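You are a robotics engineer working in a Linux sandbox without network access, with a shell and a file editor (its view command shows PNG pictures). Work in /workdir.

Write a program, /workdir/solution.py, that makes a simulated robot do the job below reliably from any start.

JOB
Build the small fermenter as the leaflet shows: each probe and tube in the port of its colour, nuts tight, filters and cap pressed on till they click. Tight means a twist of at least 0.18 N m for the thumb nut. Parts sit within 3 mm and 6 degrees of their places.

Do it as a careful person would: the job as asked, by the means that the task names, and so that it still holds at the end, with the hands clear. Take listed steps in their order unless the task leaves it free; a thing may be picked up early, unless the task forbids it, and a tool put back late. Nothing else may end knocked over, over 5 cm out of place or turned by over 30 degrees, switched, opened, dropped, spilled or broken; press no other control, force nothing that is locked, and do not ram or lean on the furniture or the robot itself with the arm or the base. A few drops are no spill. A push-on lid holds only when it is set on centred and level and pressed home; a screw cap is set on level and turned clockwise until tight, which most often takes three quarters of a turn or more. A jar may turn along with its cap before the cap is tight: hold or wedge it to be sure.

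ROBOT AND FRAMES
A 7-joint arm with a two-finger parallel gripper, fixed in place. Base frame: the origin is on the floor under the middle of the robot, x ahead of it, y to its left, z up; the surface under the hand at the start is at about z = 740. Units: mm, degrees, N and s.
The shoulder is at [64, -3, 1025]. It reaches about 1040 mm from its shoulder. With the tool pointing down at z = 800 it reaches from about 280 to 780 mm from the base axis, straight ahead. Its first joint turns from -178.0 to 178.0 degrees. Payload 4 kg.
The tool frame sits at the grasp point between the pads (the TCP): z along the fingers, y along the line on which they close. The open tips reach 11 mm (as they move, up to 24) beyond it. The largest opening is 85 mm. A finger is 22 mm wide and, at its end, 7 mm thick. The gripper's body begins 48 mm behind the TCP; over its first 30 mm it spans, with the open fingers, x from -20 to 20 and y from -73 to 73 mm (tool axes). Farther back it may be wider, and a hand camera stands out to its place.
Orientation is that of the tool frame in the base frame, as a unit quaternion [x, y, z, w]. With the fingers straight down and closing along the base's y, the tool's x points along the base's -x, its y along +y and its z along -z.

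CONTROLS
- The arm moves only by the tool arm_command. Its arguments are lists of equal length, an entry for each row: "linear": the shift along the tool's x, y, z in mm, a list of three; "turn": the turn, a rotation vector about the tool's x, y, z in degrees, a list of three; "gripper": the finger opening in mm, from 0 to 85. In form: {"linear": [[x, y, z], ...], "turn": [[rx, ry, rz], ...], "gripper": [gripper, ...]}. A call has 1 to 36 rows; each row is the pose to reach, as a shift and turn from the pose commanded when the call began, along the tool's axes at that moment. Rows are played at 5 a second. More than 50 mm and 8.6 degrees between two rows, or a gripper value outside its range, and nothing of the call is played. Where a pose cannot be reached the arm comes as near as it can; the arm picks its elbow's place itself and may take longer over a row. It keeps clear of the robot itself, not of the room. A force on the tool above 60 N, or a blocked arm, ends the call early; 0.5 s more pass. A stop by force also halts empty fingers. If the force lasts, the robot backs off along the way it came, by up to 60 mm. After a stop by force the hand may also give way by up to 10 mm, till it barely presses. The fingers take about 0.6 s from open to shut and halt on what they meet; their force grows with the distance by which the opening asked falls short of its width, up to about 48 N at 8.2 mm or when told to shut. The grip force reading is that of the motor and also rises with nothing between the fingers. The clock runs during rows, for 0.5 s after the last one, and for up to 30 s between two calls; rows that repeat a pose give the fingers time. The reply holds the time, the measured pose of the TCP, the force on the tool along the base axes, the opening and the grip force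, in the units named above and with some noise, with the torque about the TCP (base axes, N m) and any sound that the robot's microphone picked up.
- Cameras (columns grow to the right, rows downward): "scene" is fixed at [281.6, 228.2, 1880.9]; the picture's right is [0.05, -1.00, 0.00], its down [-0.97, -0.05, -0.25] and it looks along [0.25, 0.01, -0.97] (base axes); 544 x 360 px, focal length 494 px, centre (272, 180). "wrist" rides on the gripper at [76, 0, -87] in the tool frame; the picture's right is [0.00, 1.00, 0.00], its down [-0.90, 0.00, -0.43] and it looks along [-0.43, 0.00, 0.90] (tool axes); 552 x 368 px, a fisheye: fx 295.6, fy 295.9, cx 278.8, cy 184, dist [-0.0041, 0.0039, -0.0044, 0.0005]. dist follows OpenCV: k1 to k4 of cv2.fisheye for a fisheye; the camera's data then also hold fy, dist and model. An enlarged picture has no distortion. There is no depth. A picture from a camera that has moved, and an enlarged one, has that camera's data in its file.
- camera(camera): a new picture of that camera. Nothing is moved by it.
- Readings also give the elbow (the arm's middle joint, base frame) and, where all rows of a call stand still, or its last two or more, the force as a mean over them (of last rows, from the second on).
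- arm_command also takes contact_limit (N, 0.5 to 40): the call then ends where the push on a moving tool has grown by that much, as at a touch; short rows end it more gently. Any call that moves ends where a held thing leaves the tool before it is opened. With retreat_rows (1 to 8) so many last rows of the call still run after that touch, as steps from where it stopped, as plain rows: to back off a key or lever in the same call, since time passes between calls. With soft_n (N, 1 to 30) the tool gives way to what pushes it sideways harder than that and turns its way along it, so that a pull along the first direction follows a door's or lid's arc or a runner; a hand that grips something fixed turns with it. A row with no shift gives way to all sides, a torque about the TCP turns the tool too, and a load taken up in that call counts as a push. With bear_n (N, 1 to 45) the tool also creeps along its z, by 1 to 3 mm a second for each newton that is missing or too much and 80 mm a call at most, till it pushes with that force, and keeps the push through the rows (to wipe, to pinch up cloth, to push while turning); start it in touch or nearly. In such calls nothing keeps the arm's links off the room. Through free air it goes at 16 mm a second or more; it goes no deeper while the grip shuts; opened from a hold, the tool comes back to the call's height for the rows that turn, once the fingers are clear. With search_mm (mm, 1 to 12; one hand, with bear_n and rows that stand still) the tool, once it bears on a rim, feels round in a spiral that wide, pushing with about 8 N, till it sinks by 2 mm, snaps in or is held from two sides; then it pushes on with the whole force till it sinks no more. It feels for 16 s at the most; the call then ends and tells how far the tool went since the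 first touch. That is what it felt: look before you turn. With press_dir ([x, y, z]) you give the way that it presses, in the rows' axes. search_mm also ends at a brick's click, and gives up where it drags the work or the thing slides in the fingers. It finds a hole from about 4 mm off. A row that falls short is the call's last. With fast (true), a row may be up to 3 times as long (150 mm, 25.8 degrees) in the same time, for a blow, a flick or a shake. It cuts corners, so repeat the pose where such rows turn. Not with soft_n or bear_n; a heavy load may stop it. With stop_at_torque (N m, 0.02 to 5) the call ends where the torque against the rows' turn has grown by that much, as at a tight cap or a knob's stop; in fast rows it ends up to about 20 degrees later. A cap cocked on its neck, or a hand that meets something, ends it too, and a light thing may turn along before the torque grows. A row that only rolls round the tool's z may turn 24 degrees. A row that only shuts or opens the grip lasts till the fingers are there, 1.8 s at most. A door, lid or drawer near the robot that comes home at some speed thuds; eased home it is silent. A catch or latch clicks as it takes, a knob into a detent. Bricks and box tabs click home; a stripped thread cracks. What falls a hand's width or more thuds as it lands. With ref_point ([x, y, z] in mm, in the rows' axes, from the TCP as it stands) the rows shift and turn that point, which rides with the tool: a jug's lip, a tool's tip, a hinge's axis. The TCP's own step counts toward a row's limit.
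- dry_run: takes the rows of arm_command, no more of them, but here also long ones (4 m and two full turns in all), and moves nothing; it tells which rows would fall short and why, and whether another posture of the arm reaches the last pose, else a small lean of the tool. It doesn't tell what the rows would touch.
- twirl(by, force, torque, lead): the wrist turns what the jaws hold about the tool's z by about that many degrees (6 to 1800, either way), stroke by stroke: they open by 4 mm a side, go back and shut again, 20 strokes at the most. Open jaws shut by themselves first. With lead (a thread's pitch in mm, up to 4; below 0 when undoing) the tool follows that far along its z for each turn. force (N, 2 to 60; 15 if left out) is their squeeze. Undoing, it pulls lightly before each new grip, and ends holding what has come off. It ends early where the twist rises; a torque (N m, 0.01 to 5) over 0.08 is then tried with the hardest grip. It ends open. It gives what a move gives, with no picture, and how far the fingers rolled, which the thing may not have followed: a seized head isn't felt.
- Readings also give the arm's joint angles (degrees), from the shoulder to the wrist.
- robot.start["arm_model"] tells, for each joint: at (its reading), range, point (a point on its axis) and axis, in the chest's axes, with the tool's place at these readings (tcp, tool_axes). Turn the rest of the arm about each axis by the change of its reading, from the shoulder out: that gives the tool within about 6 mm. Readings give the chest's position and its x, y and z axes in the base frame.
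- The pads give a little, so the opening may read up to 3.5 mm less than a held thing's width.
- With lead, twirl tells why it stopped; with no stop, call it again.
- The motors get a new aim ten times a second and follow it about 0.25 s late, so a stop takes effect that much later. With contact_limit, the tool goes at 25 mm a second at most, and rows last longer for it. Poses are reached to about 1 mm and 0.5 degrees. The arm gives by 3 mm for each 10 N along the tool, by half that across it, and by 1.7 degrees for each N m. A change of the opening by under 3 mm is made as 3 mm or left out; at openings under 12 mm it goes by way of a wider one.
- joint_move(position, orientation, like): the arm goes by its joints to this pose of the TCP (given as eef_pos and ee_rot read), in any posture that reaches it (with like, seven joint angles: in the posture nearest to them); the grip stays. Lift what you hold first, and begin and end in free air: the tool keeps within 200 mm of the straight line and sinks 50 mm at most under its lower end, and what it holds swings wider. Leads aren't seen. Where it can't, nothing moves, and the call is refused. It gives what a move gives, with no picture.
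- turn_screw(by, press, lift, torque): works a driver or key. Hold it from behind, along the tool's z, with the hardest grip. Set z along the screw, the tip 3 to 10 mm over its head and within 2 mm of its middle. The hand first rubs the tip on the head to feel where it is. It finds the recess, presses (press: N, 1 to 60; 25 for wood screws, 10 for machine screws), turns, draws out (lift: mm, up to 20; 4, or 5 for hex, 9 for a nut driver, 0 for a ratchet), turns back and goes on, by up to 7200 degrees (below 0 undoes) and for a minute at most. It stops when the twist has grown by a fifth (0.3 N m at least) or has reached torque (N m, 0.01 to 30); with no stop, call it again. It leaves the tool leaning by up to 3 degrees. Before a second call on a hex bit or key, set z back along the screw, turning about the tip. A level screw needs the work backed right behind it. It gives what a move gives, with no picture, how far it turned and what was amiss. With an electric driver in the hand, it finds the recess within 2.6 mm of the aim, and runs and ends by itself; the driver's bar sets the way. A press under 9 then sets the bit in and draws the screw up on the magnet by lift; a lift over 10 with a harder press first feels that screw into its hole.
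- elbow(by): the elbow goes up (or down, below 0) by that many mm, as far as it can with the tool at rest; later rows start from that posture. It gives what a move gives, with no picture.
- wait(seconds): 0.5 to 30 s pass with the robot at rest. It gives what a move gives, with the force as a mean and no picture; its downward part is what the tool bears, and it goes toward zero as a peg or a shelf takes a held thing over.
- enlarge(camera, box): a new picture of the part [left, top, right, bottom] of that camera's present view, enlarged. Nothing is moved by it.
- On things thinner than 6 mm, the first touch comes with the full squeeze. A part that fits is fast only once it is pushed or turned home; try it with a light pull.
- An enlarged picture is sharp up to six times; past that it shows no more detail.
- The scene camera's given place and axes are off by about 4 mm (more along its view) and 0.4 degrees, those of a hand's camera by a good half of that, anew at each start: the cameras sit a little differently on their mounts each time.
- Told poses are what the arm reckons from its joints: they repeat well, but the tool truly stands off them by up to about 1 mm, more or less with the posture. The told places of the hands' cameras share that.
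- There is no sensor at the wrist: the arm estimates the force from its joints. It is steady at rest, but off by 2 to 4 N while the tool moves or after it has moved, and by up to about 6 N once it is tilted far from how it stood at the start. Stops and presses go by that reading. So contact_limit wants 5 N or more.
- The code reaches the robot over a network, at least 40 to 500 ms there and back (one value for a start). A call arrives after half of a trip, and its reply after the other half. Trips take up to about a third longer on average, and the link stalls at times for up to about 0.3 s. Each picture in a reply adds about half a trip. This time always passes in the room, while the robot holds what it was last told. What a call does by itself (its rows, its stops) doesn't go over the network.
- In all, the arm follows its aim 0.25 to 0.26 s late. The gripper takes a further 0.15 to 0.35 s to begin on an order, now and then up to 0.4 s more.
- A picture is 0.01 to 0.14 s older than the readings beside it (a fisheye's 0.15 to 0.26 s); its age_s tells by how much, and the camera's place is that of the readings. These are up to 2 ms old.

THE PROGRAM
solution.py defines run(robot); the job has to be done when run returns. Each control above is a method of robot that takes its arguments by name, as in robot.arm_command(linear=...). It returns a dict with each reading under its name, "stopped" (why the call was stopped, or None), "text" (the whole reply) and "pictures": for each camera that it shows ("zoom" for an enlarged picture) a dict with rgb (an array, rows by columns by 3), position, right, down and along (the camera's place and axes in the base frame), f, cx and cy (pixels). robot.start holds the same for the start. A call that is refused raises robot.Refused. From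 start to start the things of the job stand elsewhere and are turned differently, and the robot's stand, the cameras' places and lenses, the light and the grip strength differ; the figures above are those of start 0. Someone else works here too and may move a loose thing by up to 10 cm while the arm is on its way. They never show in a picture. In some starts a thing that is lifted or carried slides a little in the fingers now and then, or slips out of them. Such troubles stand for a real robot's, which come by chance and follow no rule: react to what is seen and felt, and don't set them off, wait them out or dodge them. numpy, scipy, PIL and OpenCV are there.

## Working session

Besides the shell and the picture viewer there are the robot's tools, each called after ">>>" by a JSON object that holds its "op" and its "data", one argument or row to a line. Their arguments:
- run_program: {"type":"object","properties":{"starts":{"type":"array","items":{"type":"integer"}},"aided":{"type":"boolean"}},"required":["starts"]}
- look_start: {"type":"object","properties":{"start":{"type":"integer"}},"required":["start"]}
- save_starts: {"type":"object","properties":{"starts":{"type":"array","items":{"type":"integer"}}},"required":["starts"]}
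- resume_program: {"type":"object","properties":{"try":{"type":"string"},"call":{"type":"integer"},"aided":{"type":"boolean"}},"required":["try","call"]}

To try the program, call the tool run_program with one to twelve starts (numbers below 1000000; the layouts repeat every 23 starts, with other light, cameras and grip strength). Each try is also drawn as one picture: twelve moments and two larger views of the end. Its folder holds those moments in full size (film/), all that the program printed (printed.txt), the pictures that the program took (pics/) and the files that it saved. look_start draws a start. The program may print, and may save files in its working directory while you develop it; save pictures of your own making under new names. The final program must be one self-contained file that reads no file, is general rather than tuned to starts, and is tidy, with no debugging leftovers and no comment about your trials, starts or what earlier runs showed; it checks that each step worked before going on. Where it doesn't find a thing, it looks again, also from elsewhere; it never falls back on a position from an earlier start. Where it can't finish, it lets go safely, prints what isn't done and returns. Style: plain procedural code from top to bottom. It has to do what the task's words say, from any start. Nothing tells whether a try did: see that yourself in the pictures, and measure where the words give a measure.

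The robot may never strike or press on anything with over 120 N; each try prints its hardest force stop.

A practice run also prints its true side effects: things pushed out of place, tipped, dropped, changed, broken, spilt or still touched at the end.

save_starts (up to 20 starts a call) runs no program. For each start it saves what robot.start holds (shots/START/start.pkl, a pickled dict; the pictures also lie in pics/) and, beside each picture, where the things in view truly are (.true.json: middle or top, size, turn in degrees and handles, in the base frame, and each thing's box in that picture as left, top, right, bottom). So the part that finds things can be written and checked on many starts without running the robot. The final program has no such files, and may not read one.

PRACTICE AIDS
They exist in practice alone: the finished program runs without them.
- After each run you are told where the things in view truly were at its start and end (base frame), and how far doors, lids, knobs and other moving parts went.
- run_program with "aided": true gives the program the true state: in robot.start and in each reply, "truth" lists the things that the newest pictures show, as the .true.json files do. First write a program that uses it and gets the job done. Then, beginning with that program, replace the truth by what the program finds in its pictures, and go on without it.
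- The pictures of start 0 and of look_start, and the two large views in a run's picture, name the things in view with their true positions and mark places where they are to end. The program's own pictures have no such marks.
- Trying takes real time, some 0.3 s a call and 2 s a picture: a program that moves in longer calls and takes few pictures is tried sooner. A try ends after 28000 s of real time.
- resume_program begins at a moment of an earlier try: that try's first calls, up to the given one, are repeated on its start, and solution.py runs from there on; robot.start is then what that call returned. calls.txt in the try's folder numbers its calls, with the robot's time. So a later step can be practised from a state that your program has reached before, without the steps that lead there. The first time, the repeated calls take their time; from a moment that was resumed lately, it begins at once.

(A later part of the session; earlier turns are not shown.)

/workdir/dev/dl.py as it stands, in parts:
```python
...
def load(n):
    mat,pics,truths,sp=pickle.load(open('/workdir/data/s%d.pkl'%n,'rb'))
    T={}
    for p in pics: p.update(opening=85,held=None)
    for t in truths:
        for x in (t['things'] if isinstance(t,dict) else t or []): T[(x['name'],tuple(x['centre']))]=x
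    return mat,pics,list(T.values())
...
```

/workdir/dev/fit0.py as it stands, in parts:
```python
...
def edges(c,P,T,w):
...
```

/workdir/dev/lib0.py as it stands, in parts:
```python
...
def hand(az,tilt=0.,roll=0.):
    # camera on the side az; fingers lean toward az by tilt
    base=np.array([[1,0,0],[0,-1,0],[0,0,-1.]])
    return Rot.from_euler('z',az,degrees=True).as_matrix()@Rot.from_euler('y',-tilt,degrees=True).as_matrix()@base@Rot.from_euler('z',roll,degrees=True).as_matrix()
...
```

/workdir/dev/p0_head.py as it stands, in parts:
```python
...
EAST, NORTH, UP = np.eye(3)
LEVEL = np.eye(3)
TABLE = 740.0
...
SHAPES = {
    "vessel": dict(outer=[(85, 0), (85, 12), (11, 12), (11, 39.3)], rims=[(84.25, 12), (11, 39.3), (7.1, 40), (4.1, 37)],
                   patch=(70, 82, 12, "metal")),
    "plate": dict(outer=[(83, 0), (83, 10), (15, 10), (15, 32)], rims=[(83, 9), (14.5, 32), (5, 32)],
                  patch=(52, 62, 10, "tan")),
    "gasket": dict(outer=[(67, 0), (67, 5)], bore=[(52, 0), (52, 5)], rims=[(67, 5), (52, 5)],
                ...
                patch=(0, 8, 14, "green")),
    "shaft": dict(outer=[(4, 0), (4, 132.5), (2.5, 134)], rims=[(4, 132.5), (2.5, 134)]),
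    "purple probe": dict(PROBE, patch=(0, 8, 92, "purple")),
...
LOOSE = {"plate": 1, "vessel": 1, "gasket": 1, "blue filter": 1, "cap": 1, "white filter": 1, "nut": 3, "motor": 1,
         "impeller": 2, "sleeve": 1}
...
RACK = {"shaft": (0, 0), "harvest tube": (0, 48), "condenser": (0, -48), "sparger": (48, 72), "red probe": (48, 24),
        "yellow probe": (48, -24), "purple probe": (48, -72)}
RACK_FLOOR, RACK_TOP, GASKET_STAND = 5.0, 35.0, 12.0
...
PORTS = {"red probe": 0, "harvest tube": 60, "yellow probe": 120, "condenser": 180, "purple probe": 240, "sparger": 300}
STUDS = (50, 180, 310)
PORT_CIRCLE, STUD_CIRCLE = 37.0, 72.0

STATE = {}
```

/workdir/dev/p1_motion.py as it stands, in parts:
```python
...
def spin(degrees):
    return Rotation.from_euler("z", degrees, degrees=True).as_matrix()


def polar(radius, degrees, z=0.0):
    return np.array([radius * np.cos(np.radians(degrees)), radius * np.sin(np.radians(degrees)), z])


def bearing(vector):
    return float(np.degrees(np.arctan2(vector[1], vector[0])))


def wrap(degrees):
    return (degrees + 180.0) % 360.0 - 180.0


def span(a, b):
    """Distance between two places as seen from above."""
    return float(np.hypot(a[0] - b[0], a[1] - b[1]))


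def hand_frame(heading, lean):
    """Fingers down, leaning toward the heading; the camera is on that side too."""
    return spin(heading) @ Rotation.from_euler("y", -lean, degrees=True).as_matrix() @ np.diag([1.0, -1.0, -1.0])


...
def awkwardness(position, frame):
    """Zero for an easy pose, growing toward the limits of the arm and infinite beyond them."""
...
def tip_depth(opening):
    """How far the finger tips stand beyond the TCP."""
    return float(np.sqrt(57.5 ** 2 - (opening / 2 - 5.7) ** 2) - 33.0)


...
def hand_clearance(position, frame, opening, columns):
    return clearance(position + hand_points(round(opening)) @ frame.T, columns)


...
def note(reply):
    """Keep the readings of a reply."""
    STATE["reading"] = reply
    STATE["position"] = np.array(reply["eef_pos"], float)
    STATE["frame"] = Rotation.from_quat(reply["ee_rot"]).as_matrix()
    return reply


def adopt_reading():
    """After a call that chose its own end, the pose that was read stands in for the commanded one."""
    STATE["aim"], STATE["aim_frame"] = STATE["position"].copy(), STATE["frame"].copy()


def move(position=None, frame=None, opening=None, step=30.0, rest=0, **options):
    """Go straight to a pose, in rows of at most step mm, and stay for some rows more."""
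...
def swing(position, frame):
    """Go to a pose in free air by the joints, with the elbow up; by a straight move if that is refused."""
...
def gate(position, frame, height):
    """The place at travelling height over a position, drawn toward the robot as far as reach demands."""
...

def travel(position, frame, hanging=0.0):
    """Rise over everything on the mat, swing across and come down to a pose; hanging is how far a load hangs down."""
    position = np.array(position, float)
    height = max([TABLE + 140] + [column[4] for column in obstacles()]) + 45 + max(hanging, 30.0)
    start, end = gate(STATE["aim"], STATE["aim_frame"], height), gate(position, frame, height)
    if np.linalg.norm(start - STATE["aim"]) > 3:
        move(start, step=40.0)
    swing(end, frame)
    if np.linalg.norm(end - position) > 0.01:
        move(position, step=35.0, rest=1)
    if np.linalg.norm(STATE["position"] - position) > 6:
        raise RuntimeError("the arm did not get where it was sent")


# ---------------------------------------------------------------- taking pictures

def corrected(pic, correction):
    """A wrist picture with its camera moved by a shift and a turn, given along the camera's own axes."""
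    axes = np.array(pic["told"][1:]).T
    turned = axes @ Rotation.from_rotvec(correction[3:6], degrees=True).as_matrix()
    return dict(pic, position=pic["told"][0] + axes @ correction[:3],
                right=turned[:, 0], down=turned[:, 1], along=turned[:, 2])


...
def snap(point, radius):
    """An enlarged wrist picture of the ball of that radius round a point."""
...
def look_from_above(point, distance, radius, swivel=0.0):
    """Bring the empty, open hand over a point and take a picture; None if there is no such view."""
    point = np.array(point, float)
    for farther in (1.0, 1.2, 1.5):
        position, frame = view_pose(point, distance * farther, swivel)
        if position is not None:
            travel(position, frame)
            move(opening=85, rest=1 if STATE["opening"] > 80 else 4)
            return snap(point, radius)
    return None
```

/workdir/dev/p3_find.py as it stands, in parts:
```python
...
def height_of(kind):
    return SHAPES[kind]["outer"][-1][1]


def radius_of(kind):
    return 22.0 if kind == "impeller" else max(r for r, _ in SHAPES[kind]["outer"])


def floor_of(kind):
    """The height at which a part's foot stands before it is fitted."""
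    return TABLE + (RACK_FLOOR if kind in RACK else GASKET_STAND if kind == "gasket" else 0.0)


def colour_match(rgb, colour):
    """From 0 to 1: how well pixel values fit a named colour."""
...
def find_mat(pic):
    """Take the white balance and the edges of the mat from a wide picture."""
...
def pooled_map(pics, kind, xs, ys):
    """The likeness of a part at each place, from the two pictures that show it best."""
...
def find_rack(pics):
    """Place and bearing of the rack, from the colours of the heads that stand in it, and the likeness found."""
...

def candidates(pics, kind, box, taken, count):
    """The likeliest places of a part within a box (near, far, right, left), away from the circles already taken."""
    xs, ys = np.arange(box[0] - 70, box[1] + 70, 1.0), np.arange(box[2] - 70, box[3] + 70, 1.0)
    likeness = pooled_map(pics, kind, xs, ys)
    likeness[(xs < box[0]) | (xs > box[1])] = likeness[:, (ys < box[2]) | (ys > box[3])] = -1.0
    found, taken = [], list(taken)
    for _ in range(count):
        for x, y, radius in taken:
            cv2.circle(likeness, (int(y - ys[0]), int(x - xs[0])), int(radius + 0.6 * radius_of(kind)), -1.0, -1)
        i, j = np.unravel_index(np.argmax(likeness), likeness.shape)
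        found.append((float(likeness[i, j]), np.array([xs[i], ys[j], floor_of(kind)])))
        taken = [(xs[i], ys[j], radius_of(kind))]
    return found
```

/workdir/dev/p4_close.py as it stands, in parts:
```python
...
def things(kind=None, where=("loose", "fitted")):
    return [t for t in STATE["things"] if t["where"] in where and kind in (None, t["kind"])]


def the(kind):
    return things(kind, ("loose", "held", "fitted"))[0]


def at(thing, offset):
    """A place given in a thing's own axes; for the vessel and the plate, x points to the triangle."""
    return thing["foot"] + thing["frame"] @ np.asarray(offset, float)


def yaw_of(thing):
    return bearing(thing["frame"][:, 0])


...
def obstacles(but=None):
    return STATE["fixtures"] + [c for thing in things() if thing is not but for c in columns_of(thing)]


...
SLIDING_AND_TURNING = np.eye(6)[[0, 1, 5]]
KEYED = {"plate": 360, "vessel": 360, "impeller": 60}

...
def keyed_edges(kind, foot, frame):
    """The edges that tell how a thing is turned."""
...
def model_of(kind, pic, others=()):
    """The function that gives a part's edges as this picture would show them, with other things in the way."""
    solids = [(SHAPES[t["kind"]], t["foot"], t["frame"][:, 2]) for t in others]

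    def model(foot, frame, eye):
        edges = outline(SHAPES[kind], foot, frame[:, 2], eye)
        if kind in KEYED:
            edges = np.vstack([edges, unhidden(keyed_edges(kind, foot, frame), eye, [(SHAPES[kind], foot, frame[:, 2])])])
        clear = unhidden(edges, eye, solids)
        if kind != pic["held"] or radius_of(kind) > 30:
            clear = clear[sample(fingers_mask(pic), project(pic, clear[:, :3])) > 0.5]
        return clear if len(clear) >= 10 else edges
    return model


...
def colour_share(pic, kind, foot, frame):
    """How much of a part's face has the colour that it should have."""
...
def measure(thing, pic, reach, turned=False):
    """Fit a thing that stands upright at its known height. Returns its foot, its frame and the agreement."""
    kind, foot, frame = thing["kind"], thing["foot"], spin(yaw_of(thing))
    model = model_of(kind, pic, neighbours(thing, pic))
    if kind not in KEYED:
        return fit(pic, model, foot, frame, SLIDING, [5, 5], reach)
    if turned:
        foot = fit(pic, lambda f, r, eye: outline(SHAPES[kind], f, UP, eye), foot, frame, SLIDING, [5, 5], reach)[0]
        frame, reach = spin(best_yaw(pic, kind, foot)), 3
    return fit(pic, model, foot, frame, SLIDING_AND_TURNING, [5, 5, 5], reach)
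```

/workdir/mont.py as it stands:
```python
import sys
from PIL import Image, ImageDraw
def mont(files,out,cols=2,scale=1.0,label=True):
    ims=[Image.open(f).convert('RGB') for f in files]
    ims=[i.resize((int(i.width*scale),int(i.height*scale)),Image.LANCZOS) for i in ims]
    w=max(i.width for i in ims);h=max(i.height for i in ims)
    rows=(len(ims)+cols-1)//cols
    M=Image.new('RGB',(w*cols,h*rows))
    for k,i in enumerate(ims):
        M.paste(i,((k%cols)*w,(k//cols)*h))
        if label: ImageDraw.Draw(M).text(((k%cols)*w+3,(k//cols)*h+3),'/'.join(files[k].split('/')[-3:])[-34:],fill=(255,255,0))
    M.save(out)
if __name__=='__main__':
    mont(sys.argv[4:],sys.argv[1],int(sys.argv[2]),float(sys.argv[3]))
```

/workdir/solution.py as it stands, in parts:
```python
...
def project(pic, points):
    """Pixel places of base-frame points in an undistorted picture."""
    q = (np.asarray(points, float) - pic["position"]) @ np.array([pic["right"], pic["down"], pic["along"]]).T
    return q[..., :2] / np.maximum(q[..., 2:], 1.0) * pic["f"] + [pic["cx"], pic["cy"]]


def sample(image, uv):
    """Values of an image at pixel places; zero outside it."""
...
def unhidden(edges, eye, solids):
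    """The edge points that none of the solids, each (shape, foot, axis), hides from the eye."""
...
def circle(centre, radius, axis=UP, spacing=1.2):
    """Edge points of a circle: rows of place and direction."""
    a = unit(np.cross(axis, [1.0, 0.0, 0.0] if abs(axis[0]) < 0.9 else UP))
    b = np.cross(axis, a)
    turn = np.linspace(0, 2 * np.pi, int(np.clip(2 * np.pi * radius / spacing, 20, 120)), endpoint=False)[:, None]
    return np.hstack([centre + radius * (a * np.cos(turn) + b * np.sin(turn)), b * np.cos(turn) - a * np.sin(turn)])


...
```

```bash
cd /workdir && python - <<'E'
s=open('dev/p0_head.py').read()
s=s.replace('''
STATE = {}''','''# Where the fingers take a part: its width there, and the height of their tips over its foot.
GRIPS = {"shaft": (8, 104), "impeller": (44, 2.5), "sleeve": (18, 3), "gasket": (15, -1), "plate": (30, 17),
         "nut": (26, 3), "purple probe": (18, 82), "yellow probe": (18, 82), "red probe": (18, 82),
         "condenser": (22.5, 62), "harvest tube": (18, 88), "sparger": (18, 103), "motor": (38, 46),
         "cap": (17, 4), "white filter": (32, 9), "blue filter": (26, 9)}

STATE = {}''')
open('dev/p0_head.py','w').write(s)
s=open('dev/p4_close.py').read()
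s=s.replace('''    solids = [(SHAPES[t["kind"]], t["foot"], t["frame"][:, 2]) for t in others]
''','''    solids = [(SHAPES[t["kind"]], t["foot"], t["frame"][:, 2]) for t in others]
    racked = kind in RACK and the(kind)["where"] == "loose"
''').replace('''        clear = unhidden(edges, eye, solids)
''','''        clear = unhidden(edges[edges[:, 2] > TABLE + RACK_TOP] if racked else edges, eye, solids)
''')
s=s.replace('''    if kind not in KEYED:
        return fit(''','''    if kind in RACK:
        return fit(pic, model, foot, frame, SLIDING_AND_TIPPING, [4, 4, 1, 1], reach)
    if kind not in KEYED:
        return fit(''').replace('''KEYED = {''','''SLIDING_AND_TIPPING = np.eye(6)[[0, 1, 3, 4]]
KEYED = {''')
s+='''def sighted(thing, pic, reach, turned=False):
    """Measure a thing in a picture and, if it is really there, keep its place."""
    foot, frame, score = measure(thing, pic, reach, turned)
    if score < 0.3 or colour_share(pic, thing["kind"], foot, frame) < 0.3:
        return False
    thing.update(foot=foot, frame=frame)
    return True


def snap_of(thing, margin):
    kind = thing["kind"]
    return snap(at(thing, (0, 0, 0.6 * height_of(kind))), max(radius_of(kind), 0.35 * height_of(kind)) + margin)


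def nearest_picture(pics, point):
    return min(pics, key=lambda pic: np.linalg.norm(project(pic, point) - np.array(pic["rgb"].shape[1::-1]) * (0.5, 0.42)))


def stand_columns(pic, gasket):
    """Where the rails of the gasket's stand run out under it."""
    points = np.array([at(gasket, polar(r, a)) for r in (36, 42, 47, 71, 76) for a in range(0, 360, 4)])
    rails = colour_match(sample(pic["rgb"], project(pic, points)), "white") > 0.5
    return [(x, y, 0, 2.5, z) for x, y, z in points[rails]]


def survey(swivel=0.0):
    """Look over the whole mat and take stock of all that is not yet fitted."""
    near, far, right, left = STATE["mat"]
    ys = np.linspace(right + 135, left - 135, 4)
    spots = [(near + 140, y) for y in ys] + [(far - 105, y) for y in ys[::-1]]
    pics = [pic for pic in (look_from_above((x, y, TABLE + 10), 400, 205, swivel) for x, y in spots) if pic]
    STATE["things"] = things(where=("fitted",))
    fitted = [thing["kind"] for thing in things()]
    if not set(RACK) & set(fitted):
        STATE["rack"] = find_rack(pics)[1:]
    origin, yaw = STATE["rack"]
    STATE["things"] += [dict(kind=kind, foot=origin + spin(yaw) @ (*hole, 0), frame=LEVEL, where="loose")
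                        for kind, hole in RACK.items() if kind not in fitted]
    STATE["fixtures"] = [(*(origin + spin(yaw) @ (v, u, 0))[:2], 0, 30, TABLE + RACK_TOP)
                         for v in (3, 45) for u in (-75, -37, 0, 37, 75)]
    for kind, count in LOOSE.items():
        for _, foot in candidates(pics, kind, (near - 10, far + 25, right - 10, left + 10), count - fitted.count(kind)):
            thing, pic = dict(kind=kind, foot=foot, frame=LEVEL, where="loose"), nearest_picture(pics, foot)
            STATE["things"].append(thing)
            sighted(thing, pic, 6, turned=True)
            STATE["fixtures"] += stand_columns(pic, thing) if kind == "gasket" else []


def seek(thing):
    """Look for a thing round the place where it was last seen, from above; true if it is found."""
    kind, (x, y, _) = thing["kind"], thing["foot"]
    pic = look_from_above(at(thing, (0, 0, height_of(kind) / 2)), 330 + radius_of(kind), 150 + radius_of(kind))
    if pic is None or kind in RACK:
        return pic is not None and sighted(thing, snap_of(thing, 25), 15)
    for _, foot in candidates([pic], kind, (x - 125, x + 125, y - 125, y + 125), 2, but=thing):
        guess = dict(thing, foot=foot)
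        thing["where"] = "sought"
        found = sighted(guess, snap_of(guess, 15), 8, turned=True)
        thing["where"] = guess["where"]
        if found:
            thing.update(guess)
            return True
    return False


def calibrate():
    """Find how the wrist camera truly sits, from views of the head plate from several sides."""
    plate, views = the("plate"), []
    marks = np.array([polar(STUD_CIRCLE, a, 10) for a in (0, *STUDS)] + [polar(PORT_CIRCLE, a, 16) for a in PORTS.values()])
    for distance, swivel in ((320, 0), (190, 0), (200, 75), (320, 75), (200, -75), (320, -75), (180, 35), (180, -35)):
        pic = look_from_above(at(plate, (0, 0, 10)), distance, 100, swivel)
        if pic is not None:
            foot, frame, score = fit(pic, lambda f, r, eye: keyed_edges("plate", f, r), plate["foot"], plate["frame"],
                                     np.eye(6), [5, 5, 5, 1, 1, 2], 10)
            if score > 0.5:
                views.append((pic, project(pic, foot + marks @ frame.T)))
            else:
                views.clear()
                seek(plate)
    if len(views) < 4:
        return False

    def misfit(x):
        parts = [x[:6] / (2.5, 2.5, 3.5, 0.3, 0.3, 0.3), [(x[8] - TABLE) / 0.7], x[10:] / 0.25]
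        for (pic, uv), slack in zip(views, x[10:].reshape(-1, 3)):
            parts.append((project(corrected(pic, x[:6]), x[6:9] + slack + marks @ spin(x[9]).T) - uv).ravel() / 0.3)
        return np.concatenate(parts)

    best = least_squares(misfit, np.r_[np.zeros(6), plate["foot"], yaw_of(plate), np.zeros(3 * len(views))]).x
    if np.abs(best[10:]).max() > 1.5:
        return False
    STATE["correction"] = best[:6]
    plate.update(foot=np.array([best[6], best[7], TABLE]), frame=spin(best[9]))
    return True


'''
open('dev/p4_close.py','w').write(s)
s=open('dev/p3_find.py').read()
a=s.index('def candidates')
s=s[:a]+'''def candidates(pics, kind, box, count, but=None):
    """The likeliest places of a part within a box (near, far, right, left), away from the things already known."""
    xs, ys = np.arange(box[0] - 70, box[1] + 70, 1.0), np.arange(box[2] - 70, box[3] + 70, 1.0)
    likeness = pooled_map(pics, kind, xs, ys)
    likeness[(xs < box[0]) | (xs > box[1])] = likeness[:, (ys < box[2]) | (ys > box[3])] = -1.0
    found, taken = [], [(x, y, outer) for x, y, _, outer, _ in obstacles(but) if outer > 8]
    for _ in range(count):
        for x, y, radius in taken:
            cv2.circle(likeness, (int(y - ys[0]), int(x - xs[0])), int(radius + 0.4 * radius_of(kind)), -1.0, -1)
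        i, j = np.unravel_index(np.argmax(likeness), likeness.shape)
        found.append((float(likeness[i, j]), np.array([xs[i], ys[j], floor_of(kind)])))
        taken = [(xs[i], ys[j], radius_of(kind))]
    return found


'''
open('dev/p3_find.py','w').write(s)
E
cat > dev/p5_hand.py <<'E'
# ---------------------------------------------------------------- choosing a grip

def grip_pose(kind, foot, heading, lean, offset):
    """The pose of the hand that holds an upright part there; offset shifts the part along the tool's x and y."""
    width, low = GRIPS[kind]
    frame, slope = hand_frame(heading, lean), np.sin(np.radians(lean))
    across = offset[0] - np.clip(25 * slope, -6.5, 6.5)
    crossing = low + 11 * abs(slope) + across * slope
    return foot + crossing * UP - frame @ (across, offset[1], tip_depth(width)), frame


def pose_cost(position, frame, opening, rise, columns, wanted=5.0):
    """How poor a pose is, for the arm there and higher up, and for the room that is left round the hand."""
    cost = max(awkwardness(position, frame), awkwardness(position + rise * UP, frame))
    if cost == np.inf:
        return cost
    room = hand_clearance(position, frame, opening, columns)
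    return cost + (max(0.0, wanted - room) / 1.2) ** 2 + max(0.0, 15 - room) / 30 if room > 0.5 else np.inf


def plan_grip(thing, seat, rise, leans, yaw=None, fall=0.0):
    """The best way to take a part and bring it to a seat that it enters from rise mm higher; None if there is none.

    A keyed part has to arrive with a given yaw. With fall, the hand may stay up to that far over the seat."""
    kind, columns = thing["kind"], obstacles(but=thing)
    width = GRIPS[kind][0]
    headings = np.arange(0, 360, 10.0)
    takes = headings
    if kind == "impeller":
        takes = yaw_of(thing) + 90 + np.arange(0, 360, 60.0)
    elif yaw is not None:
        takes = headings - yaw + yaw_of(thing)
    offsets = [(0, 59.5), (0, -59.5)] if kind == "gasket" else [(0, 0)] if kind in KEYED else [(0, 0), (3.5, 0), (-3.5, 0)]
    lift = RACK_TOP + 20 if kind in RACK else 50.0
    best = dict(cost=np.inf)
    for lean, offset in itertools.product(leans, offsets):
        base = (lean / 14) ** 2 + (0.6 if lean < 0 else 0.0) + (offset[0] / 3) ** 2
        if base >= best["cost"]:
            continue
        taking = np.array([pose_cost(*grip_pose(kind, thing["foot"], h, lean, offset), width + 14, lift, columns)
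                           for h in takes])
        if base + taking.min() >= best["cost"]:
            continue
        for height in np.arange(0, fall + 1, 3.0):
            giving = np.array([pose_cost(*grip_pose(kind, seat + height * UP, h, lean, offset), width + 6,
                                         rise - height + 10, columns) for h in headings])
            i, j = (np.argmin(taking), np.argmin(giving)) if yaw is None else [np.argmin(taking + giving)] * 2
            cost = base + taking[i] + giving[j] + height / 8
            if cost < best["cost"]:
                best = dict(cost=cost, lean=lean, offset=offset, take=takes[i], give=headings[j], fall=height)
    return best if best["cost"] < np.inf else None


# ---------------------------------------------------------------- taking and holding

def feel(position, frame=None, limit=8.0, step=4.0):
    """Move gently to a pose; true if it is reached without meeting anything."""
    return not move(position, frame, step=step, contact_limit=limit)["stopped"]


def set_opening(opening):
    move(opening=opening, rest=5)
    return STATE["reading"]["opening"]


def follow_hand():
    """Keep the place of the held part up with the hand."""
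    thing = STATE["held"]
    thing.update(foot=STATE["position"] + STATE["frame"] @ thing["grip"][0], frame=STATE["frame"] @ thing["grip"][1])


def note_grip(thing, foot, frame):
    thing.update(foot=foot, frame=frame, grip=(STATE["frame"].T @ (foot - STATE["position"]), STATE["frame"].T @ frame))


def take(thing, plan):
    """Go over a part, look at it once more and shut the fingers on it; false if it is no longer as planned."""
    kind, before, yaw = thing["kind"], thing["foot"], yaw_of(thing)
    width, low = GRIPS[kind]
    position, frame = grip_pose(kind, before, plan["take"], plan["lean"], plan["offset"])
    over = position + (height_of(kind) - low + 22) * UP
    travel(over, frame, opening=min(85.0, width + 14))
    if not sighted(thing, snap_of(thing, 14), 10, turned=kind == "impeller"):
        return False
    turned = wrap((yaw_of(thing) - yaw) * 360 / KEYED[kind]) * KEYED[kind] / 360 if kind in KEYED else 0.0
    if span(before, thing["foot"]) > 7 or abs(turned) > 6:
        return False
    middle = at(thing, (0, 0, low + 8))
    position, frame = grip_pose(kind, np.r_[middle[:2], thing["foot"][2]], plan["take"] + turned, plan["lean"], plan["offset"])
    move(position + (height_of(kind) - low + 6) * UP, frame, step=10.0)
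    if not feel(position, step=5.0) and STATE["position"][2] > position[2] + 2.5:
        move(over, step=15.0)
        return False
    move(position, rest=1)
    if not width - 4.5 < set_opening(max(0.0, width - 10)) < width + 2:
        set_opening(width + 14)
        move(over, step=15.0)
        return False
    STATE["held"], thing["where"] = thing, "held"
    note_grip(thing, thing["foot"], thing["frame"])
    thing["grip"][0][1] += plan["offset"][1] - (STATE["frame"].T @ (middle - STATE["position"]))[1]
    return True


def check_load():
    """Measure how the held part now sits between the fingers; false if it isn't seen there."""
    thing = STATE["held"]
    follow_hand()
    kind, (x, y, z) = thing["kind"], STATE["frame"].T
    arm = thing["foot"] - STATE["position"] - tip_depth(GRIPS[kind][0]) * z + 8 * z
    freedoms = [np.r_[x, 0, 0, 0], np.r_[y, 0, 0, 0], np.r_[z, 0, 0, 0]]
    freedoms += [np.r_[np.cross(np.radians(axis), arm), axis] for axis in (x, y)]
    spreads = [1.0, 0.5, 1.0, 0.5, 2.0]
    if kind == "plate":
        freedoms, spreads = freedoms + [np.r_[0, 0, 0, UP]], spreads + [1.0]
    pic = snap(at(thing, (0, 0, height_of(kind) / 2)), max(radius_of(kind), 0.4 * height_of(kind)) + 12)
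    foot, frame, score = fit(pic, model_of(kind, pic), thing["foot"], thing["frame"], freedoms, spreads, 0)
    if score < 0.3:
        return False
    note_grip(thing, foot, frame)
    return True


def carrying_pose(foot, heading, lean, yaw=None):
    """The pose of the hand that puts the held part upright on a place."""
    place, axes = STATE["held"]["grip"]
    frame = hand_frame(heading, lean)
    frame = Rotation.align_vectors([UP], [frame @ axes[:, 2]])[0].as_matrix() @ frame
    if yaw is not None:
        frame = spin(yaw - bearing(frame @ axes[:, 0])) @ frame
    return foot - frame @ place, frame


def height_over(seat):
    follow_hand()
    return STATE["held"]["foot"][2] - seat[2]


def let_go(where, foot=None):
    """Open the fingers a little and draw the hand straight up."""
    thing = STATE["held"]
    follow_hand()
    width, low = GRIPS[thing["kind"]]
    set_opening(width + 6)
    STATE["held"] = None
    thing.update(where=where, frame=spin(yaw_of(thing)), foot=thing["foot"] if foot is None else foot)
    move(STATE["aim"] + (height_of(thing["kind"]) - low + 12) * UP, step=10.0)


E
python - <<'E'
s=open('/workdir/dev/p1_motion.py').read()
a=s.index('def travel');b=s.index('# ---------------------------------------------------------------- taking pictures')
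s=s[:a]+'''def travel(position, frame, opening=None):
    """Rise over everything on the mat, swing across and come down to a pose."""
    position, held = np.array(position, float), STATE["held"]
    hanging = -(STATE["aim_frame"] @ held["grip"][0])[2] if held else 0.0
    height = max([TABLE + 140] + [column[4] for column in obstacles()]) + 45 + max(hanging, 30.0)
    start, end = gate(STATE["aim"], STATE["aim_frame"], height), gate(position, frame, height)
    if np.linalg.norm(start - STATE["aim"]) > 3:
        move(start, step=40.0)
    swing(end, frame)
    if opening is not None and abs(opening - STATE["opening"]) > 0.5:
        move(opening=opening, rest=2)
    move(position, frame, step=35.0, rest=2)
    if np.linalg.norm(STATE["position"] - position) > 6:
        raise RuntimeError("the arm did not get where it was sent")


'''+s[b:]
s=s.replace('''            travel(position, frame)
            move(opening=85, rest=1 if STATE["opening"] > 80 else 4)
''','''            travel(position, frame, opening=85.0)
''')
open('/workdir/dev/p1_motion.py','w').write(s)
E
cat > dev/p6_job.py <<'E'
# ---------------------------------------------------------------- the job

LEANS = (0, 5, 10, -8, 15, 20, -16, 25, 30, 35, 40)


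def begin(robot):
    """Take the first readings, find the mat and all parts, and calibrate the wrist camera."""
    STATE.update(robot=robot, opening=85.0, correction=np.zeros(6), held=None, things=[], fixtures=[],
                 mat=(200.0, 740.0, -240.0, 600.0))
    note(robot.start)
    adopt_reading()
    lens = robot.start["pictures"]["wrist"]
    STATE["camera_place"] = STATE["frame"].T @ (lens["position"] - STATE["position"])
    STATE["camera_axes"] = STATE["frame"].T @ np.array([lens["right"], lens["down"], lens["along"]]).T
    travel((400.0, 170.0, 1180.0), hand_frame(0, 26), opening=85.0)
    find_mat(enlarged((0, 0, *lens["rgb"].shape[1::-1])))
    survey()
    if not (calibrate() or calibrate()):
        raise RuntimeError("the head plate could not be measured")


E
cat > dev/hooks.py <<'E'
# ================= dev hooks =================
import pickle,time,base64,zlib
np.set_printoptions(legacy='1.25',suppress=True,linewidth=200,precision=2)
DEV=dict(calls=CALL0,n=0,log=open('log.txt','w'))
def log(*a):
    print('[%d t%.0f]'%(DEV['calls'],STATE['reading']['clock'] if 'reading' in STATE else 0),*a,file=DEV['log'],flush=True)
def tilt(F): return np.degrees(F[:2,2])
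class Spy:
    def __init__(s,r): s._r=r;s.Refused=r.Refused;s.start=r.start
    def __getattr__(s,name):
        f=getattr(s._r,name)
        def g(**k):
            DEV['calls']+=1
            try: r=f(**k)
            except s._r.Refused as e:
                log('REFUSED',name,str(e)[:300]);raise
            ex={a:b for a,b in k.items() if a not in('linear','turn','gripper','position','orientation','like','box','camera')}
            txt=[l for l in r['text'].split('\n') if l and l.split(':')[0] not in('clock','eef_pos','ee_rot','force','moment','opening','grip_force','joint angles','elbow','chest position','chest axes','mean force')]
            if name!='enlarge' and (ex or r['stopped'] or 'sound' in r['text'] or VERBOSE):
                log('   ',name,ex,'pos',np.array(r['eef_pos']),'F',r['force'],'M',r.get('moment'),'op',r['opening'],' | '.join(txt)[:400])
            return r
        return g
_fit=fit
def fit(pic,model,foot,frame,*a,**k):
    f,F,s=_fit(pic,model,foot,frame,*a,**k)
    DEV['n']+=1;n=DEV['calls']
    im=pic['rgb'].copy()
    for u in project(pic,model(f,F,pic['position'])[:,:3])-.5:
        if abs(u).max()<5000:cv2.circle(im,(int(u[0]*8),int(u[1]*8)),5,(255,0,255),-1,cv2.LINE_AA,3)
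    cv2.imwrite('f%03d_%03d.jpg'%(n,DEV['n']),im[...,::-1],[1,92])
    log('  fit f%03d_%03d'%(n,DEV['n']),f,'d',f-foot,'tilt',tilt(F),'yaw %.1f s %.2f'%(bearing(F[:,0]),s))
    return f,F,s
_enl=enlarged
def enlarged(box):
    p=_enl(box)
    q=dict(p,rgb=cv2.imencode('.jpg',p['rgb'],[1,97])[1],tcp=STATE['position'],F=STATE['frame'],things=STATE['things'],white=STATE.get('white'),corr=STATE['correction'])
    pickle.dump(q,open('q%03d.pkl'%DEV['calls'],'wb'));return p
def checkpoint(name):
    pickle.dump((DEV['calls'],{k:v for k,v in STATE.items() if k not in('robot','reading')},{k:(v if k!='rgb' else v*0) for k,v in STATE['robot'].start['pictures']['wrist'].items()}),open('ck_%s.pkl'%name.replace(' ','_'),'wb'));log('== checkpoint',name)
def restore(robot):
    _,st,lens=pickle.loads(zlib.decompress(base64.b64decode(RESUME)))
    STATE.update(st);STATE['robot']=robot;note(robot.start)
    robot.start=dict(robot.start,pictures={'wrist':lens})
def traced(name,show=lambda r:r):
    f=globals()[name]
    def g(*a,**k):
        t=time.time();r=f(*a,**k);log(name,*[x['kind'] if isinstance(x,dict) and 'kind' in x else x for x in a if isinstance(x,str) or isinstance(x,dict) and 'kind' in x],'->',show(r),'%.1fs'%(time.time()-t));return r
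    globals()[name]=g
traced('plan_grip',lambda r:r and {k:(round(float(v),1) if k!='offset' else v) for k,v in r.items()})
traced('take');traced('seek');traced('set_opening')
traced('calibrate',lambda r:(r,STATE['correction']))
traced('check_load',lambda r:(r,STATE['held']['grip'][0],Rotation.from_matrix(STATE['held']['grip'][1]).apply([0,0,1])*57.3))
traced('survey',lambda r:[(t['kind'],t['foot'][:2].round()) for t in STATE['things']])
E
cat > dev/build.py <<'E'
"""build.py [exp.py] [checkpoint.pkl] : dev build.  build.py final : clean build"""
import sys,glob,pickle,base64,zlib
src=''.join(open(f).read() for f in sorted(glob.glob('/workdir/dev/p[0-9]_*.py')))
a=sys.argv[1:]
if a!=['final']:
    ck=[x for x in a if x.endswith('.pkl')];ex=[x for x in a if x.endswith('.py')]
    n=pickle.load(open(ck[0],'rb'))[0] if ck else 0
    src+='\nCALL0=%d\nVERBOSE=%d\nRESUME=%r\n'%(n,'v' in a,base64.b64encode(zlib.compress(open(ck[0],'rb').read())).decode() if ck else None)
    src+=open('/workdir/dev/hooks.py').read()+''.join(open(x).read() for x in ex)
    if ck: print('resume at call',n)
open('/workdir/solution.py','w').write(src.rstrip('\n')+'\n')
compile(src,'solution.py','exec')
E
cat > dev/x1.py <<'E'
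def simple(kind,seat,mouth,leans=LEANS,yaw=None,fall=0,over=6,release=True):
    thing=things(kind,('loose',))[0]
    plan=plan_grip(thing,seat,mouth+10,leans,yaw,fall)
    if not take(thing,plan):
        seek(thing);plan=plan_grip(thing,seat,mouth+10,leans,yaw,fall);assert take(thing,plan)
    check_load()
    move(STATE['aim']+(45 if kind in RACK else 25)*UP,step=8.,rest=2);check_load()
    travel(*carrying_pose(seat+(mouth+12)*UP,plan['give'],plan['lean'],yaw));check_load()
    move(*carrying_pose(seat+(mouth+4)*UP,plan['give'],plan['lean'],yaw),step=5.,rest=1)
    ok=feel(*carrying_pose(seat+(plan['fall'] if plan['fall'] else -over)*UP,plan['give'],plan['lean'],yaw),step=3.)
    log('reached',ok,'height',height_over(seat),thing['foot'])
    move(rest=3);log('rest',height_over(seat),STATE['reading']['force'],STATE['reading'].get('mean force'))
    if release: let_go('fitted',np.array(seat))
    return thing
def review(name,z=60):
    v=the('vessel');pic=look_from_above(at(v,(0,0,z)),250,110);log(name,sighted(v,pic,8),v['foot'])
def run(robot):
    robot=Spy(robot)
    begin(robot);checkpoint('begun')
    v=the('vessel');review('vessel');checkpoint('vessel')
    simple('shaft',at(v,(0,0,16)),24);review('shaft');checkpoint('shaft')
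E
python dev/build.py dev/x1.py
```

```text
(no output)
```

>>> {"op": "run_program", "data": {
  "starts": [0],
  "aided": true
}}

```text
start 0: the program ran to its end; ended at 159 s after 86 calls; force stops 0; side effects: none; picture: runs/012_start0/film.png
truly, at the start (base frame, mm): fermenter vessel middle [603.0, 162.0, 808.0], turned -96.0 degrees; stirrer shaft middle [669.0, -58.0, 812.0], turned -92.0 degrees; impeller middle [421.0, 414.0, 749.0], turned 115.0 degrees; impeller middle [579.0, -166.0, 749.0], turned -56.0 degrees; spacer sleeve middle [412.0, 135.0, 750.0], turned -161.0 degrees; gasket ring middle [557.0, -37.0, 754.0], turned -96.0 degrees; head plate middle [619.0, 414.0, 756.0], turned 38.0 degrees; air sparger middle [720.0, 12.0, 811.0], turned -92.0 degrees; harvest tube middle [670.0, -10.0, 803.0], turned -92.0 degrees; acidity probe middle [717.0, -35.0, 801.0], turned -92.0 degrees; oxygen probe middle [716.0, -83.0, 801.0], turned -92.0 degrees; temperature probe middle [715.0, -131.0, 801.0], turned -92.0 degrees; exhaust condenser middle [667.0, -106.0, 793.0], turned -92.0 degrees; stirrer motor middle [632.0, 705.0, 776.0], turned 111.0 degrees; thumb nut middle [398.0, 190.0, 747.0], turned 23.0 degrees; thumb nut middle [480.0, 622.0, 747.0], turned 14.0 degrees
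truly, at the end (base frame, mm): fermenter vessel middle [603.0, 162.0, 808.0], turned -96.0 degrees; stirrer shaft middle [603.0, 162.0, 823.0], turned -72.0 degrees; impeller middle [421.0, 414.0, 749.0], turned 115.0 degrees; impeller middle [579.0, -166.0, 749.0], turned -56.0 degrees; spacer sleeve middle [412.0, 135.0, 750.0], turned -161.0 degrees; gasket ring middle [557.0, -37.0, 754.0], turned -96.0 degrees; head plate middle [619.0, 414.0, 756.0], turned 38.0 degrees; air sparger middle [720.0, 12.0, 811.0], turned -92.0 degrees; harvest tube middle [670.0, -10.0, 803.0], turned -92.0 degrees; acidity probe middle [717.0, -35.0, 801.0], turned -92.0 degrees; oxygen probe middle [716.0, -83.0, 801.0], turned -92.0 degrees; temperature probe middle [715.0, -131.0, 801.0], turned -92.0 degrees; exhaust condenser middle [667.0, -106.0, 793.0], turned -92.0 degrees; stirrer motor middle [632.0, 705.0, 776.0], turned 111.0 degrees; thumb nut middle [398.0, 190.0, 747.0], turned 23.0 degrees; thumb nut middle [480.0, 622.0, 747.0], turned 14.0 degrees
```

```bash
cd /workdir && cat runs/012_start0/log.txt | cut -c1-330 | tail -n +11; tail -3 runs/012_start0/calls.txt | cut -c1-200; ls runs/012_start0/f*.jpg | tail -6
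```

```text
[28 t42]   fit f028_010 [480.25 621.22 740.  ] d [1.25 0.22 0.  ] tilt [0. 0.] yaw 0.0 s 0.74
[28 t42]   fit f028_011 [380.11 293.52 740.  ] d [ 1.11 -1.48  0.  ] tilt [0. 0.] yaw 0.0 s 0.70
[28 t42]   fit f028_012 [630.43 706.29 740.  ] d [1.43 1.29 0.  ] tilt [0. 0.] yaw 0.0 s 0.60
[28 t42]   fit f028_013 [ 578.35 -165.52  740.  ] d [-0.65  0.48  0.  ] tilt [0. 0.] yaw 0.0 s 0.48
[28 t42]   fit f028_014 [ 578.34 -165.58  740.  ] d [-0.01 -0.06  0.  ] tilt [0. 0.] yaw 4.3 s 0.40
[28 t42]   fit f028_015 [420.59 414.26 740.  ] d [0.59 1.26 0.  ] tilt [0. 0.] yaw 0.0 s 0.54
[28 t42]   fit f028_016 [420.62 414.3  740.  ] d [0.03 0.04 0.  ] tilt [0. 0.] yaw 55.4 s 0.48
[28 t42]   fit f028_017 [411.49 135.14 740.  ] d [1.49 1.14 0.  ] tilt [0. 0.] yaw 0.0 s 0.60
[28 t42] survey -> [('shaft', array([668., -56.])), ('harvest tube', array([670.,  -8.])), ('condenser', array([ 666., -104.])), ('sparger', array([718.,  14.])), ('red probe', array([717., -34.])), ('yellow probe', array([715., -82.])), ('purple probe', array([ 713., -130.])), ('plate', array([618., 414.])), ('vessel', array([6
[31 t63]   fit f031_018 [617.81 414.52 742.33] d [-0.02  0.04  2.33] tilt [ 0.36 -0.12] yaw -52.5 s 0.86
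[34 t66]   fit f034_019 [617.94 415.17 742.75] d [0.11 0.68 2.75] tilt [0.11 0.05] yaw -52.4 s 0.86
[38 t75]   fit f038_020 [616.86 413.79 742.95] d [-0.97 -0.69  2.95] tilt [ 0.09 -0.14] yaw -52.4 s 0.86
[42 t79]   fit f042_021 [617.5  413.48 742.64] d [-0.33 -1.    2.64] tilt [-0.07 -0.42] yaw -52.4 s 0.86
[45 t91]   fit f045_022 [619.54 414.55 742.55] d [1.71 0.07 2.55] tilt [ 0.32 -0.17] yaw -52.4 s 0.86
[49 t95]   fit f049_023 [618.97 414.43 742.33] d [ 1.14 -0.06  2.33] tilt [ 0.3  -0.19] yaw -52.4 s 0.86
[52 t105]   fit f052_024 [617.15 414.79 742.57] d [-0.68  0.3   2.57] tilt [-0.09 -0.02] yaw -52.5 s 0.85
[56 t114]   fit f056_025 [618.68 415.38 742.54] d [0.85 0.9  2.54] tilt [ 0.21 -0.01] yaw -52.4 s 0.86
[56 t114] calibrate -> (True, array([ 1.61,  0.46,  2.54,  0.12, -0.1 , -0.01])) 38.9s
[56 t114] == checkpoint begun
[60 t120]   fit f060_026 [603.05 161.76 740.  ] d [ 0.75 -1.33  0.  ] tilt [0. 0.] yaw 174.6 s 0.67
[60 t120] vessel True [603.05 161.76 740.  ]
[60 t120] == checkpoint vessel
[60 t120] plan_grip shaft -> {'cost': 0.0, 'lean': 0.0, 'offset': (0, 0), 'take': 0.0, 'give': 20.0, 'fall': 0.0} 0.1s
[65 t127]   fit f065_027 [663.38 -57.72 745.  ] d [-4.62 -1.72  0.  ] tilt [1.98 0.13] yaw -0.0 s 0.70
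[67 t128]     arm_command {'contact_limit': 8.0} pos [667.1 -57.6 873.4] F [-0.9, 0.2, 1.4] M [0.02, -0.14, 0.12] op 21.6 joints allow a turn about the tool's z of: [210.0, -190.0]
[69 t134] set_opening -> 8.0 1.8s
[69 t134] take shaft -> True 8.1s
[70 t134]   fit f070_028 [659.13 -57.29 744.38] d [-4.26  0.57 -0.62] tilt [ 3.3  -0.02] yaw 0.0 s 0.51
[70 t134] check_load -> (True, array([ -7.87,  -0.31, 129.32]), array([  3.3 ,   0.02, -57.2 ])) 1.0s
[72 t137]   fit f072_029 [667.66 -58.01 788.38] d [ 8.53 -0.62 -0.5 ] tilt [-0.41  0.22] yaw -0.0 s 0.57
[72 t137] check_load -> (True, array([  0.66,   0.31, 129.82]), array([ -0.41,  -0.22, -57.3 ])) 0.8s
[76 t142]   fit f076_030 [601.18 161.36 790.57] d [-1.69 -0.34 -1.21] tilt [ 0.2  -0.09] yaw 19.9 s 0.56
[76 t142] check_load -> (True, array([ -1.04,   0.07, 131.04]), array([ -0.14,  -0.13, -57.3 ])) 1.0s
[78 t144]     arm_command {'contact_limit': 8.0} pos [604.  162.  884.5] F [-1.7, -0.3, 4.3] M [-0.07, -0.02, 0.09] op 8.0 joints allow a turn about the tool's z of: [210.0, -200.0]
[78 t146] reached True height -2.535585281010526 [602.96 162.1  753.46]
[79 t148] rest -2.535589452942986 [-1.5, -0.4, 4.5] [-1.56, -0.29, 4.4]
[80 t151] set_opening -> 14.4 1.9s
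[86 t159]   fit f086_031 [602.85 161.49 740.  ] d [-0.2  -0.27  0.  ] tilt [0. 0.] yaw 174.6 s 0.67
[86 t159] shaft True [602.85 161.49 740.  ]
[86 t159] == checkpoint shaft
83 157.9 s arm_command
84 159.2 s arm_command
85 159.3 s enlarge
runs/012_start0/f060_026.jpg
runs/012_start0/f065_027.jpg
runs/012_start0/f070_028.jpg
runs/012_start0/f072_029.jpg
runs/012_start0/f076_030.jpg
runs/012_start0/f086_031.jpg
```

```bash
cd /workdir && python mont.py v/s.png 3 0.75 $(ls runs/012_start0/f*.jpg | tail -6)
```

```text
(no output)
```

View /workdir/v/s.png

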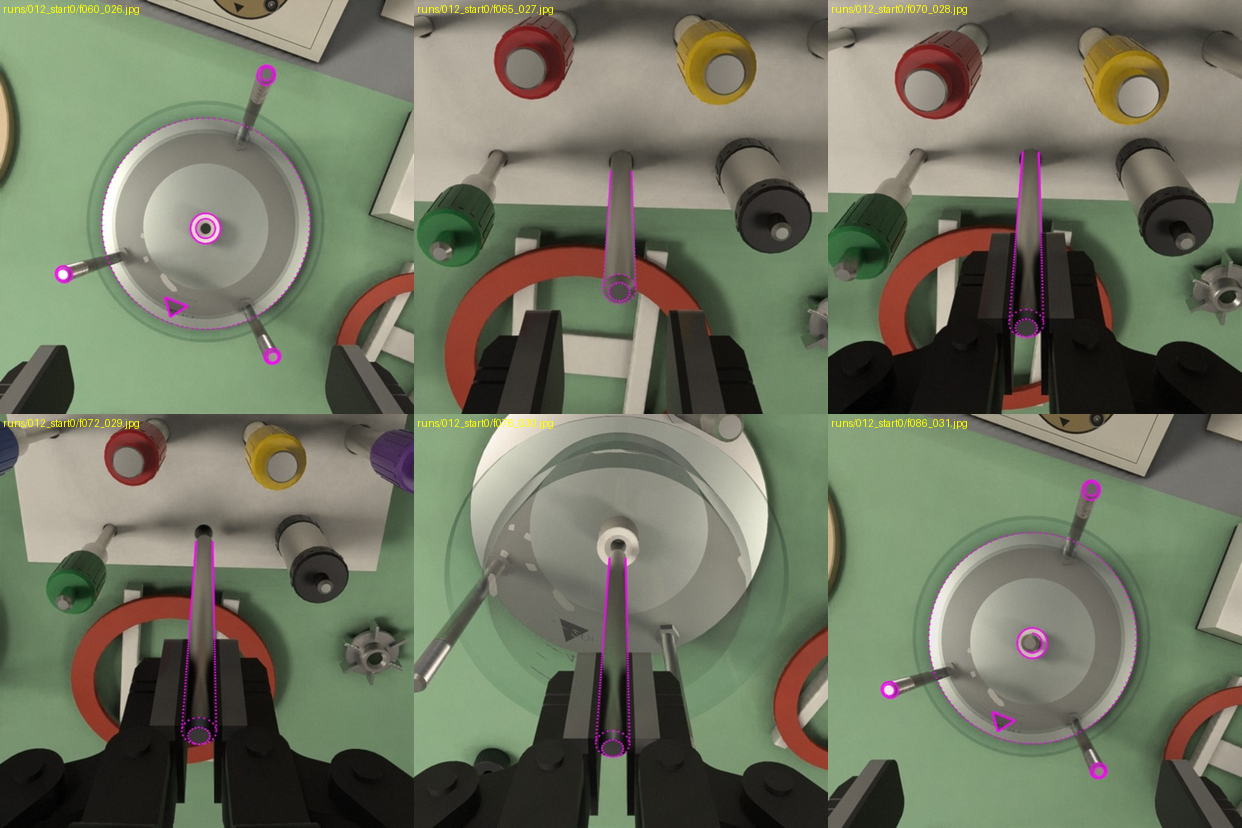

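```bash
cd /workdir && python - <<'E'
s=open('dev/p0_head.py').read()
s=s.replace('''dict(outer=[(4, 0), (4, 132.5), (2.5, 134)], rims=[(4, 132.5), (2.5, 134)])''','''dict(outer=[(2.5, 0), (4, 1.5), (4, 132.5), (2.5, 134)], rims=[(4, 1.5), (4, 132.5), (2.5, 134)])''')
open('dev/p0_head.py','w').write(s)
s=open('dev/p5_hand.py').read()
s=s.replace("spreads = [1.0, 0.5, 1.0, 0.5, 2.0]","spreads = [0.3, 0.3, 0.3, 0.2, 0.4]")
open('dev/p5_hand.py','w').write(s)
s=open('dev/p4_close.py').read()
s=s.replace("[4, 4, 1, 1]","[4, 4, 0.2, 0.2]")
open('dev/p4_close.py','w').write(s)
s=open('dev/hooks.py').read()
s=s.replace("'mean force')]","'mean force') and not l.startswith('joints allow')]")
open('dev/hooks.py','w').write(s)
s=open('dev/x1.py').read()
open('dev/xs.py','w').write(s[:s.index('def run')])
E
cat > dev/x2.py <<'E'
def run(robot):
    robot=Spy(robot);restore(robot)
    v=the('vessel')
    simple('impeller',at(v,(0,0,40)),110,fall=54);review('imp1');checkpoint('imp1')
    simple('sleeve',at(v,(0,0,58)),92,fall=36);review('sleeve');checkpoint('sleeve')
    simple('impeller',at(v,(0,0,78)),72,fall=18);review('imp2');checkpoint('imp2')
    simple('gasket',at(v,(0,0,105)),31,leans=(0,),over=2);review('gasket',100);checkpoint('gasket')
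E
python dev/build.py dev/xs.py dev/x2.py runs/012_start0/ck_shaft.pkl
```

```text
resume at call 86
```

>>> {"op": "resume_program", "data": {
  "try": "012_start0",
  "call": 86,
  "aided": true
}}

```text
refused: call: 1 to 85 in that try
```

>>> {"op": "resume_program", "data": {
  "try": "012_start0",
  "call": 85,
  "aided": true
}}

```text
start 0: the program crashed; ended at 299 s after 78 calls; force stops 0; side effects: none; picture: runs/013_start0/film.png
truly, at the start (base frame, mm): fermenter vessel middle [603.0, 162.0, 808.0], turned -96.0 degrees; stirrer shaft middle [669.0, -58.0, 812.0], turned -92.0 degrees; impeller middle [421.0, 414.0, 749.0], turned 115.0 degrees; impeller middle [579.0, -166.0, 749.0], turned -56.0 degrees; spacer sleeve middle [412.0, 135.0, 750.0], turned -161.0 degrees; gasket ring middle [557.0, -37.0, 754.0], turned -96.0 degrees; head plate middle [619.0, 414.0, 756.0], turned 38.0 degrees; air sparger middle [720.0, 12.0, 811.0], turned -92.0 degrees; harvest tube middle [670.0, -10.0, 803.0], turned -92.0 degrees; acidity probe middle [717.0, -35.0, 801.0], turned -92.0 degrees; oxygen probe middle [716.0, -83.0, 801.0], turned -92.0 degrees; temperature probe middle [715.0, -131.0, 801.0], turned -92.0 degrees; exhaust condenser middle [667.0, -106.0, 793.0], turned -92.0 degrees; stirrer motor middle [632.0, 705.0, 776.0], turned 111.0 degrees; thumb nut middle [398.0, 190.0, 747.0], turned 23.0 degrees; thumb nut middle [480.0, 622.0, 747.0], turned 14.0 degrees
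truly, at the end (base frame, mm): fermenter vessel middle [603.0, 162.0, 808.0], turned -96.0 degrees; stirrer shaft middle [603.0, 162.0, 823.0], turned -72.0 degrees; impeller middle [604.0, 162.0, 827.0], turned 110.0 degrees; impeller middle [603.0, 162.0, 789.0], turned -10.0 degrees; gasket ring middle [557.0, -37.0, 754.0], turned -96.0 degrees; head plate middle [619.0, 414.0, 756.0], turned 38.0 degrees; air sparger middle [720.0, 12.0, 811.0], turned -92.0 degrees; harvest tube middle [670.0, -10.0, 803.0], turned -92.0 degrees; acidity probe middle [717.0, -35.0, 801.0], turned -92.0 degrees; oxygen probe middle [716.0, -83.0, 801.0], turned -92.0 degrees; temperature probe middle [715.0, -131.0, 801.0], turned -92.0 degrees; exhaust condenser middle [667.0, -106.0, 793.0], turned -92.0 degrees; stirrer motor middle [632.0, 705.0, 776.0], turned 111.0 degrees; thumb nut middle [398.0, 190.0, 747.0], turned 23.0 degrees; thumb nut middle [480.0, 622.0, 747.0], turned 14.0 degrees; thumb nut middle [381.0, 295.0, 747.0], turned -172.0 degrees
Traceback (most recent call last):
  File "solution.py", line 1102, in run
    simple('gasket',at(v,(0,0,105)),31,leans=(0,),over=2);review('gasket',100);checkpoint('gasket')
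    ~~~~~~^^^^^^^^^^^^^^^^^^^^^^^^^^^^^^^^^^^^^^^^^^^^^^^
  File "solution.py", line 1083, in simple
    if not take(thing,plan):
           ~~~~^^^^^^^^^^^^
  File "solution.py", line 1073, in g
    t=time.time();r=f(*a,**k);log(name,*[x['kind'] if isinstance(x,dict) and 'kind' in x else x for x in a if isinstance(x,str) or isinstance(x,dict) and 'kind' in x],'->',show(r),'%.1fs'%(time.time()-t));return r
                    ~^^^^^^^^
  File "solution.py", line 932, in take
    position, frame = grip_pose(kind, before, plan["take"], plan["lean"], plan["offset"])
                                              ~~~~^^^^^^^^
TypeError: 'NoneType' object is not subscriptable
```

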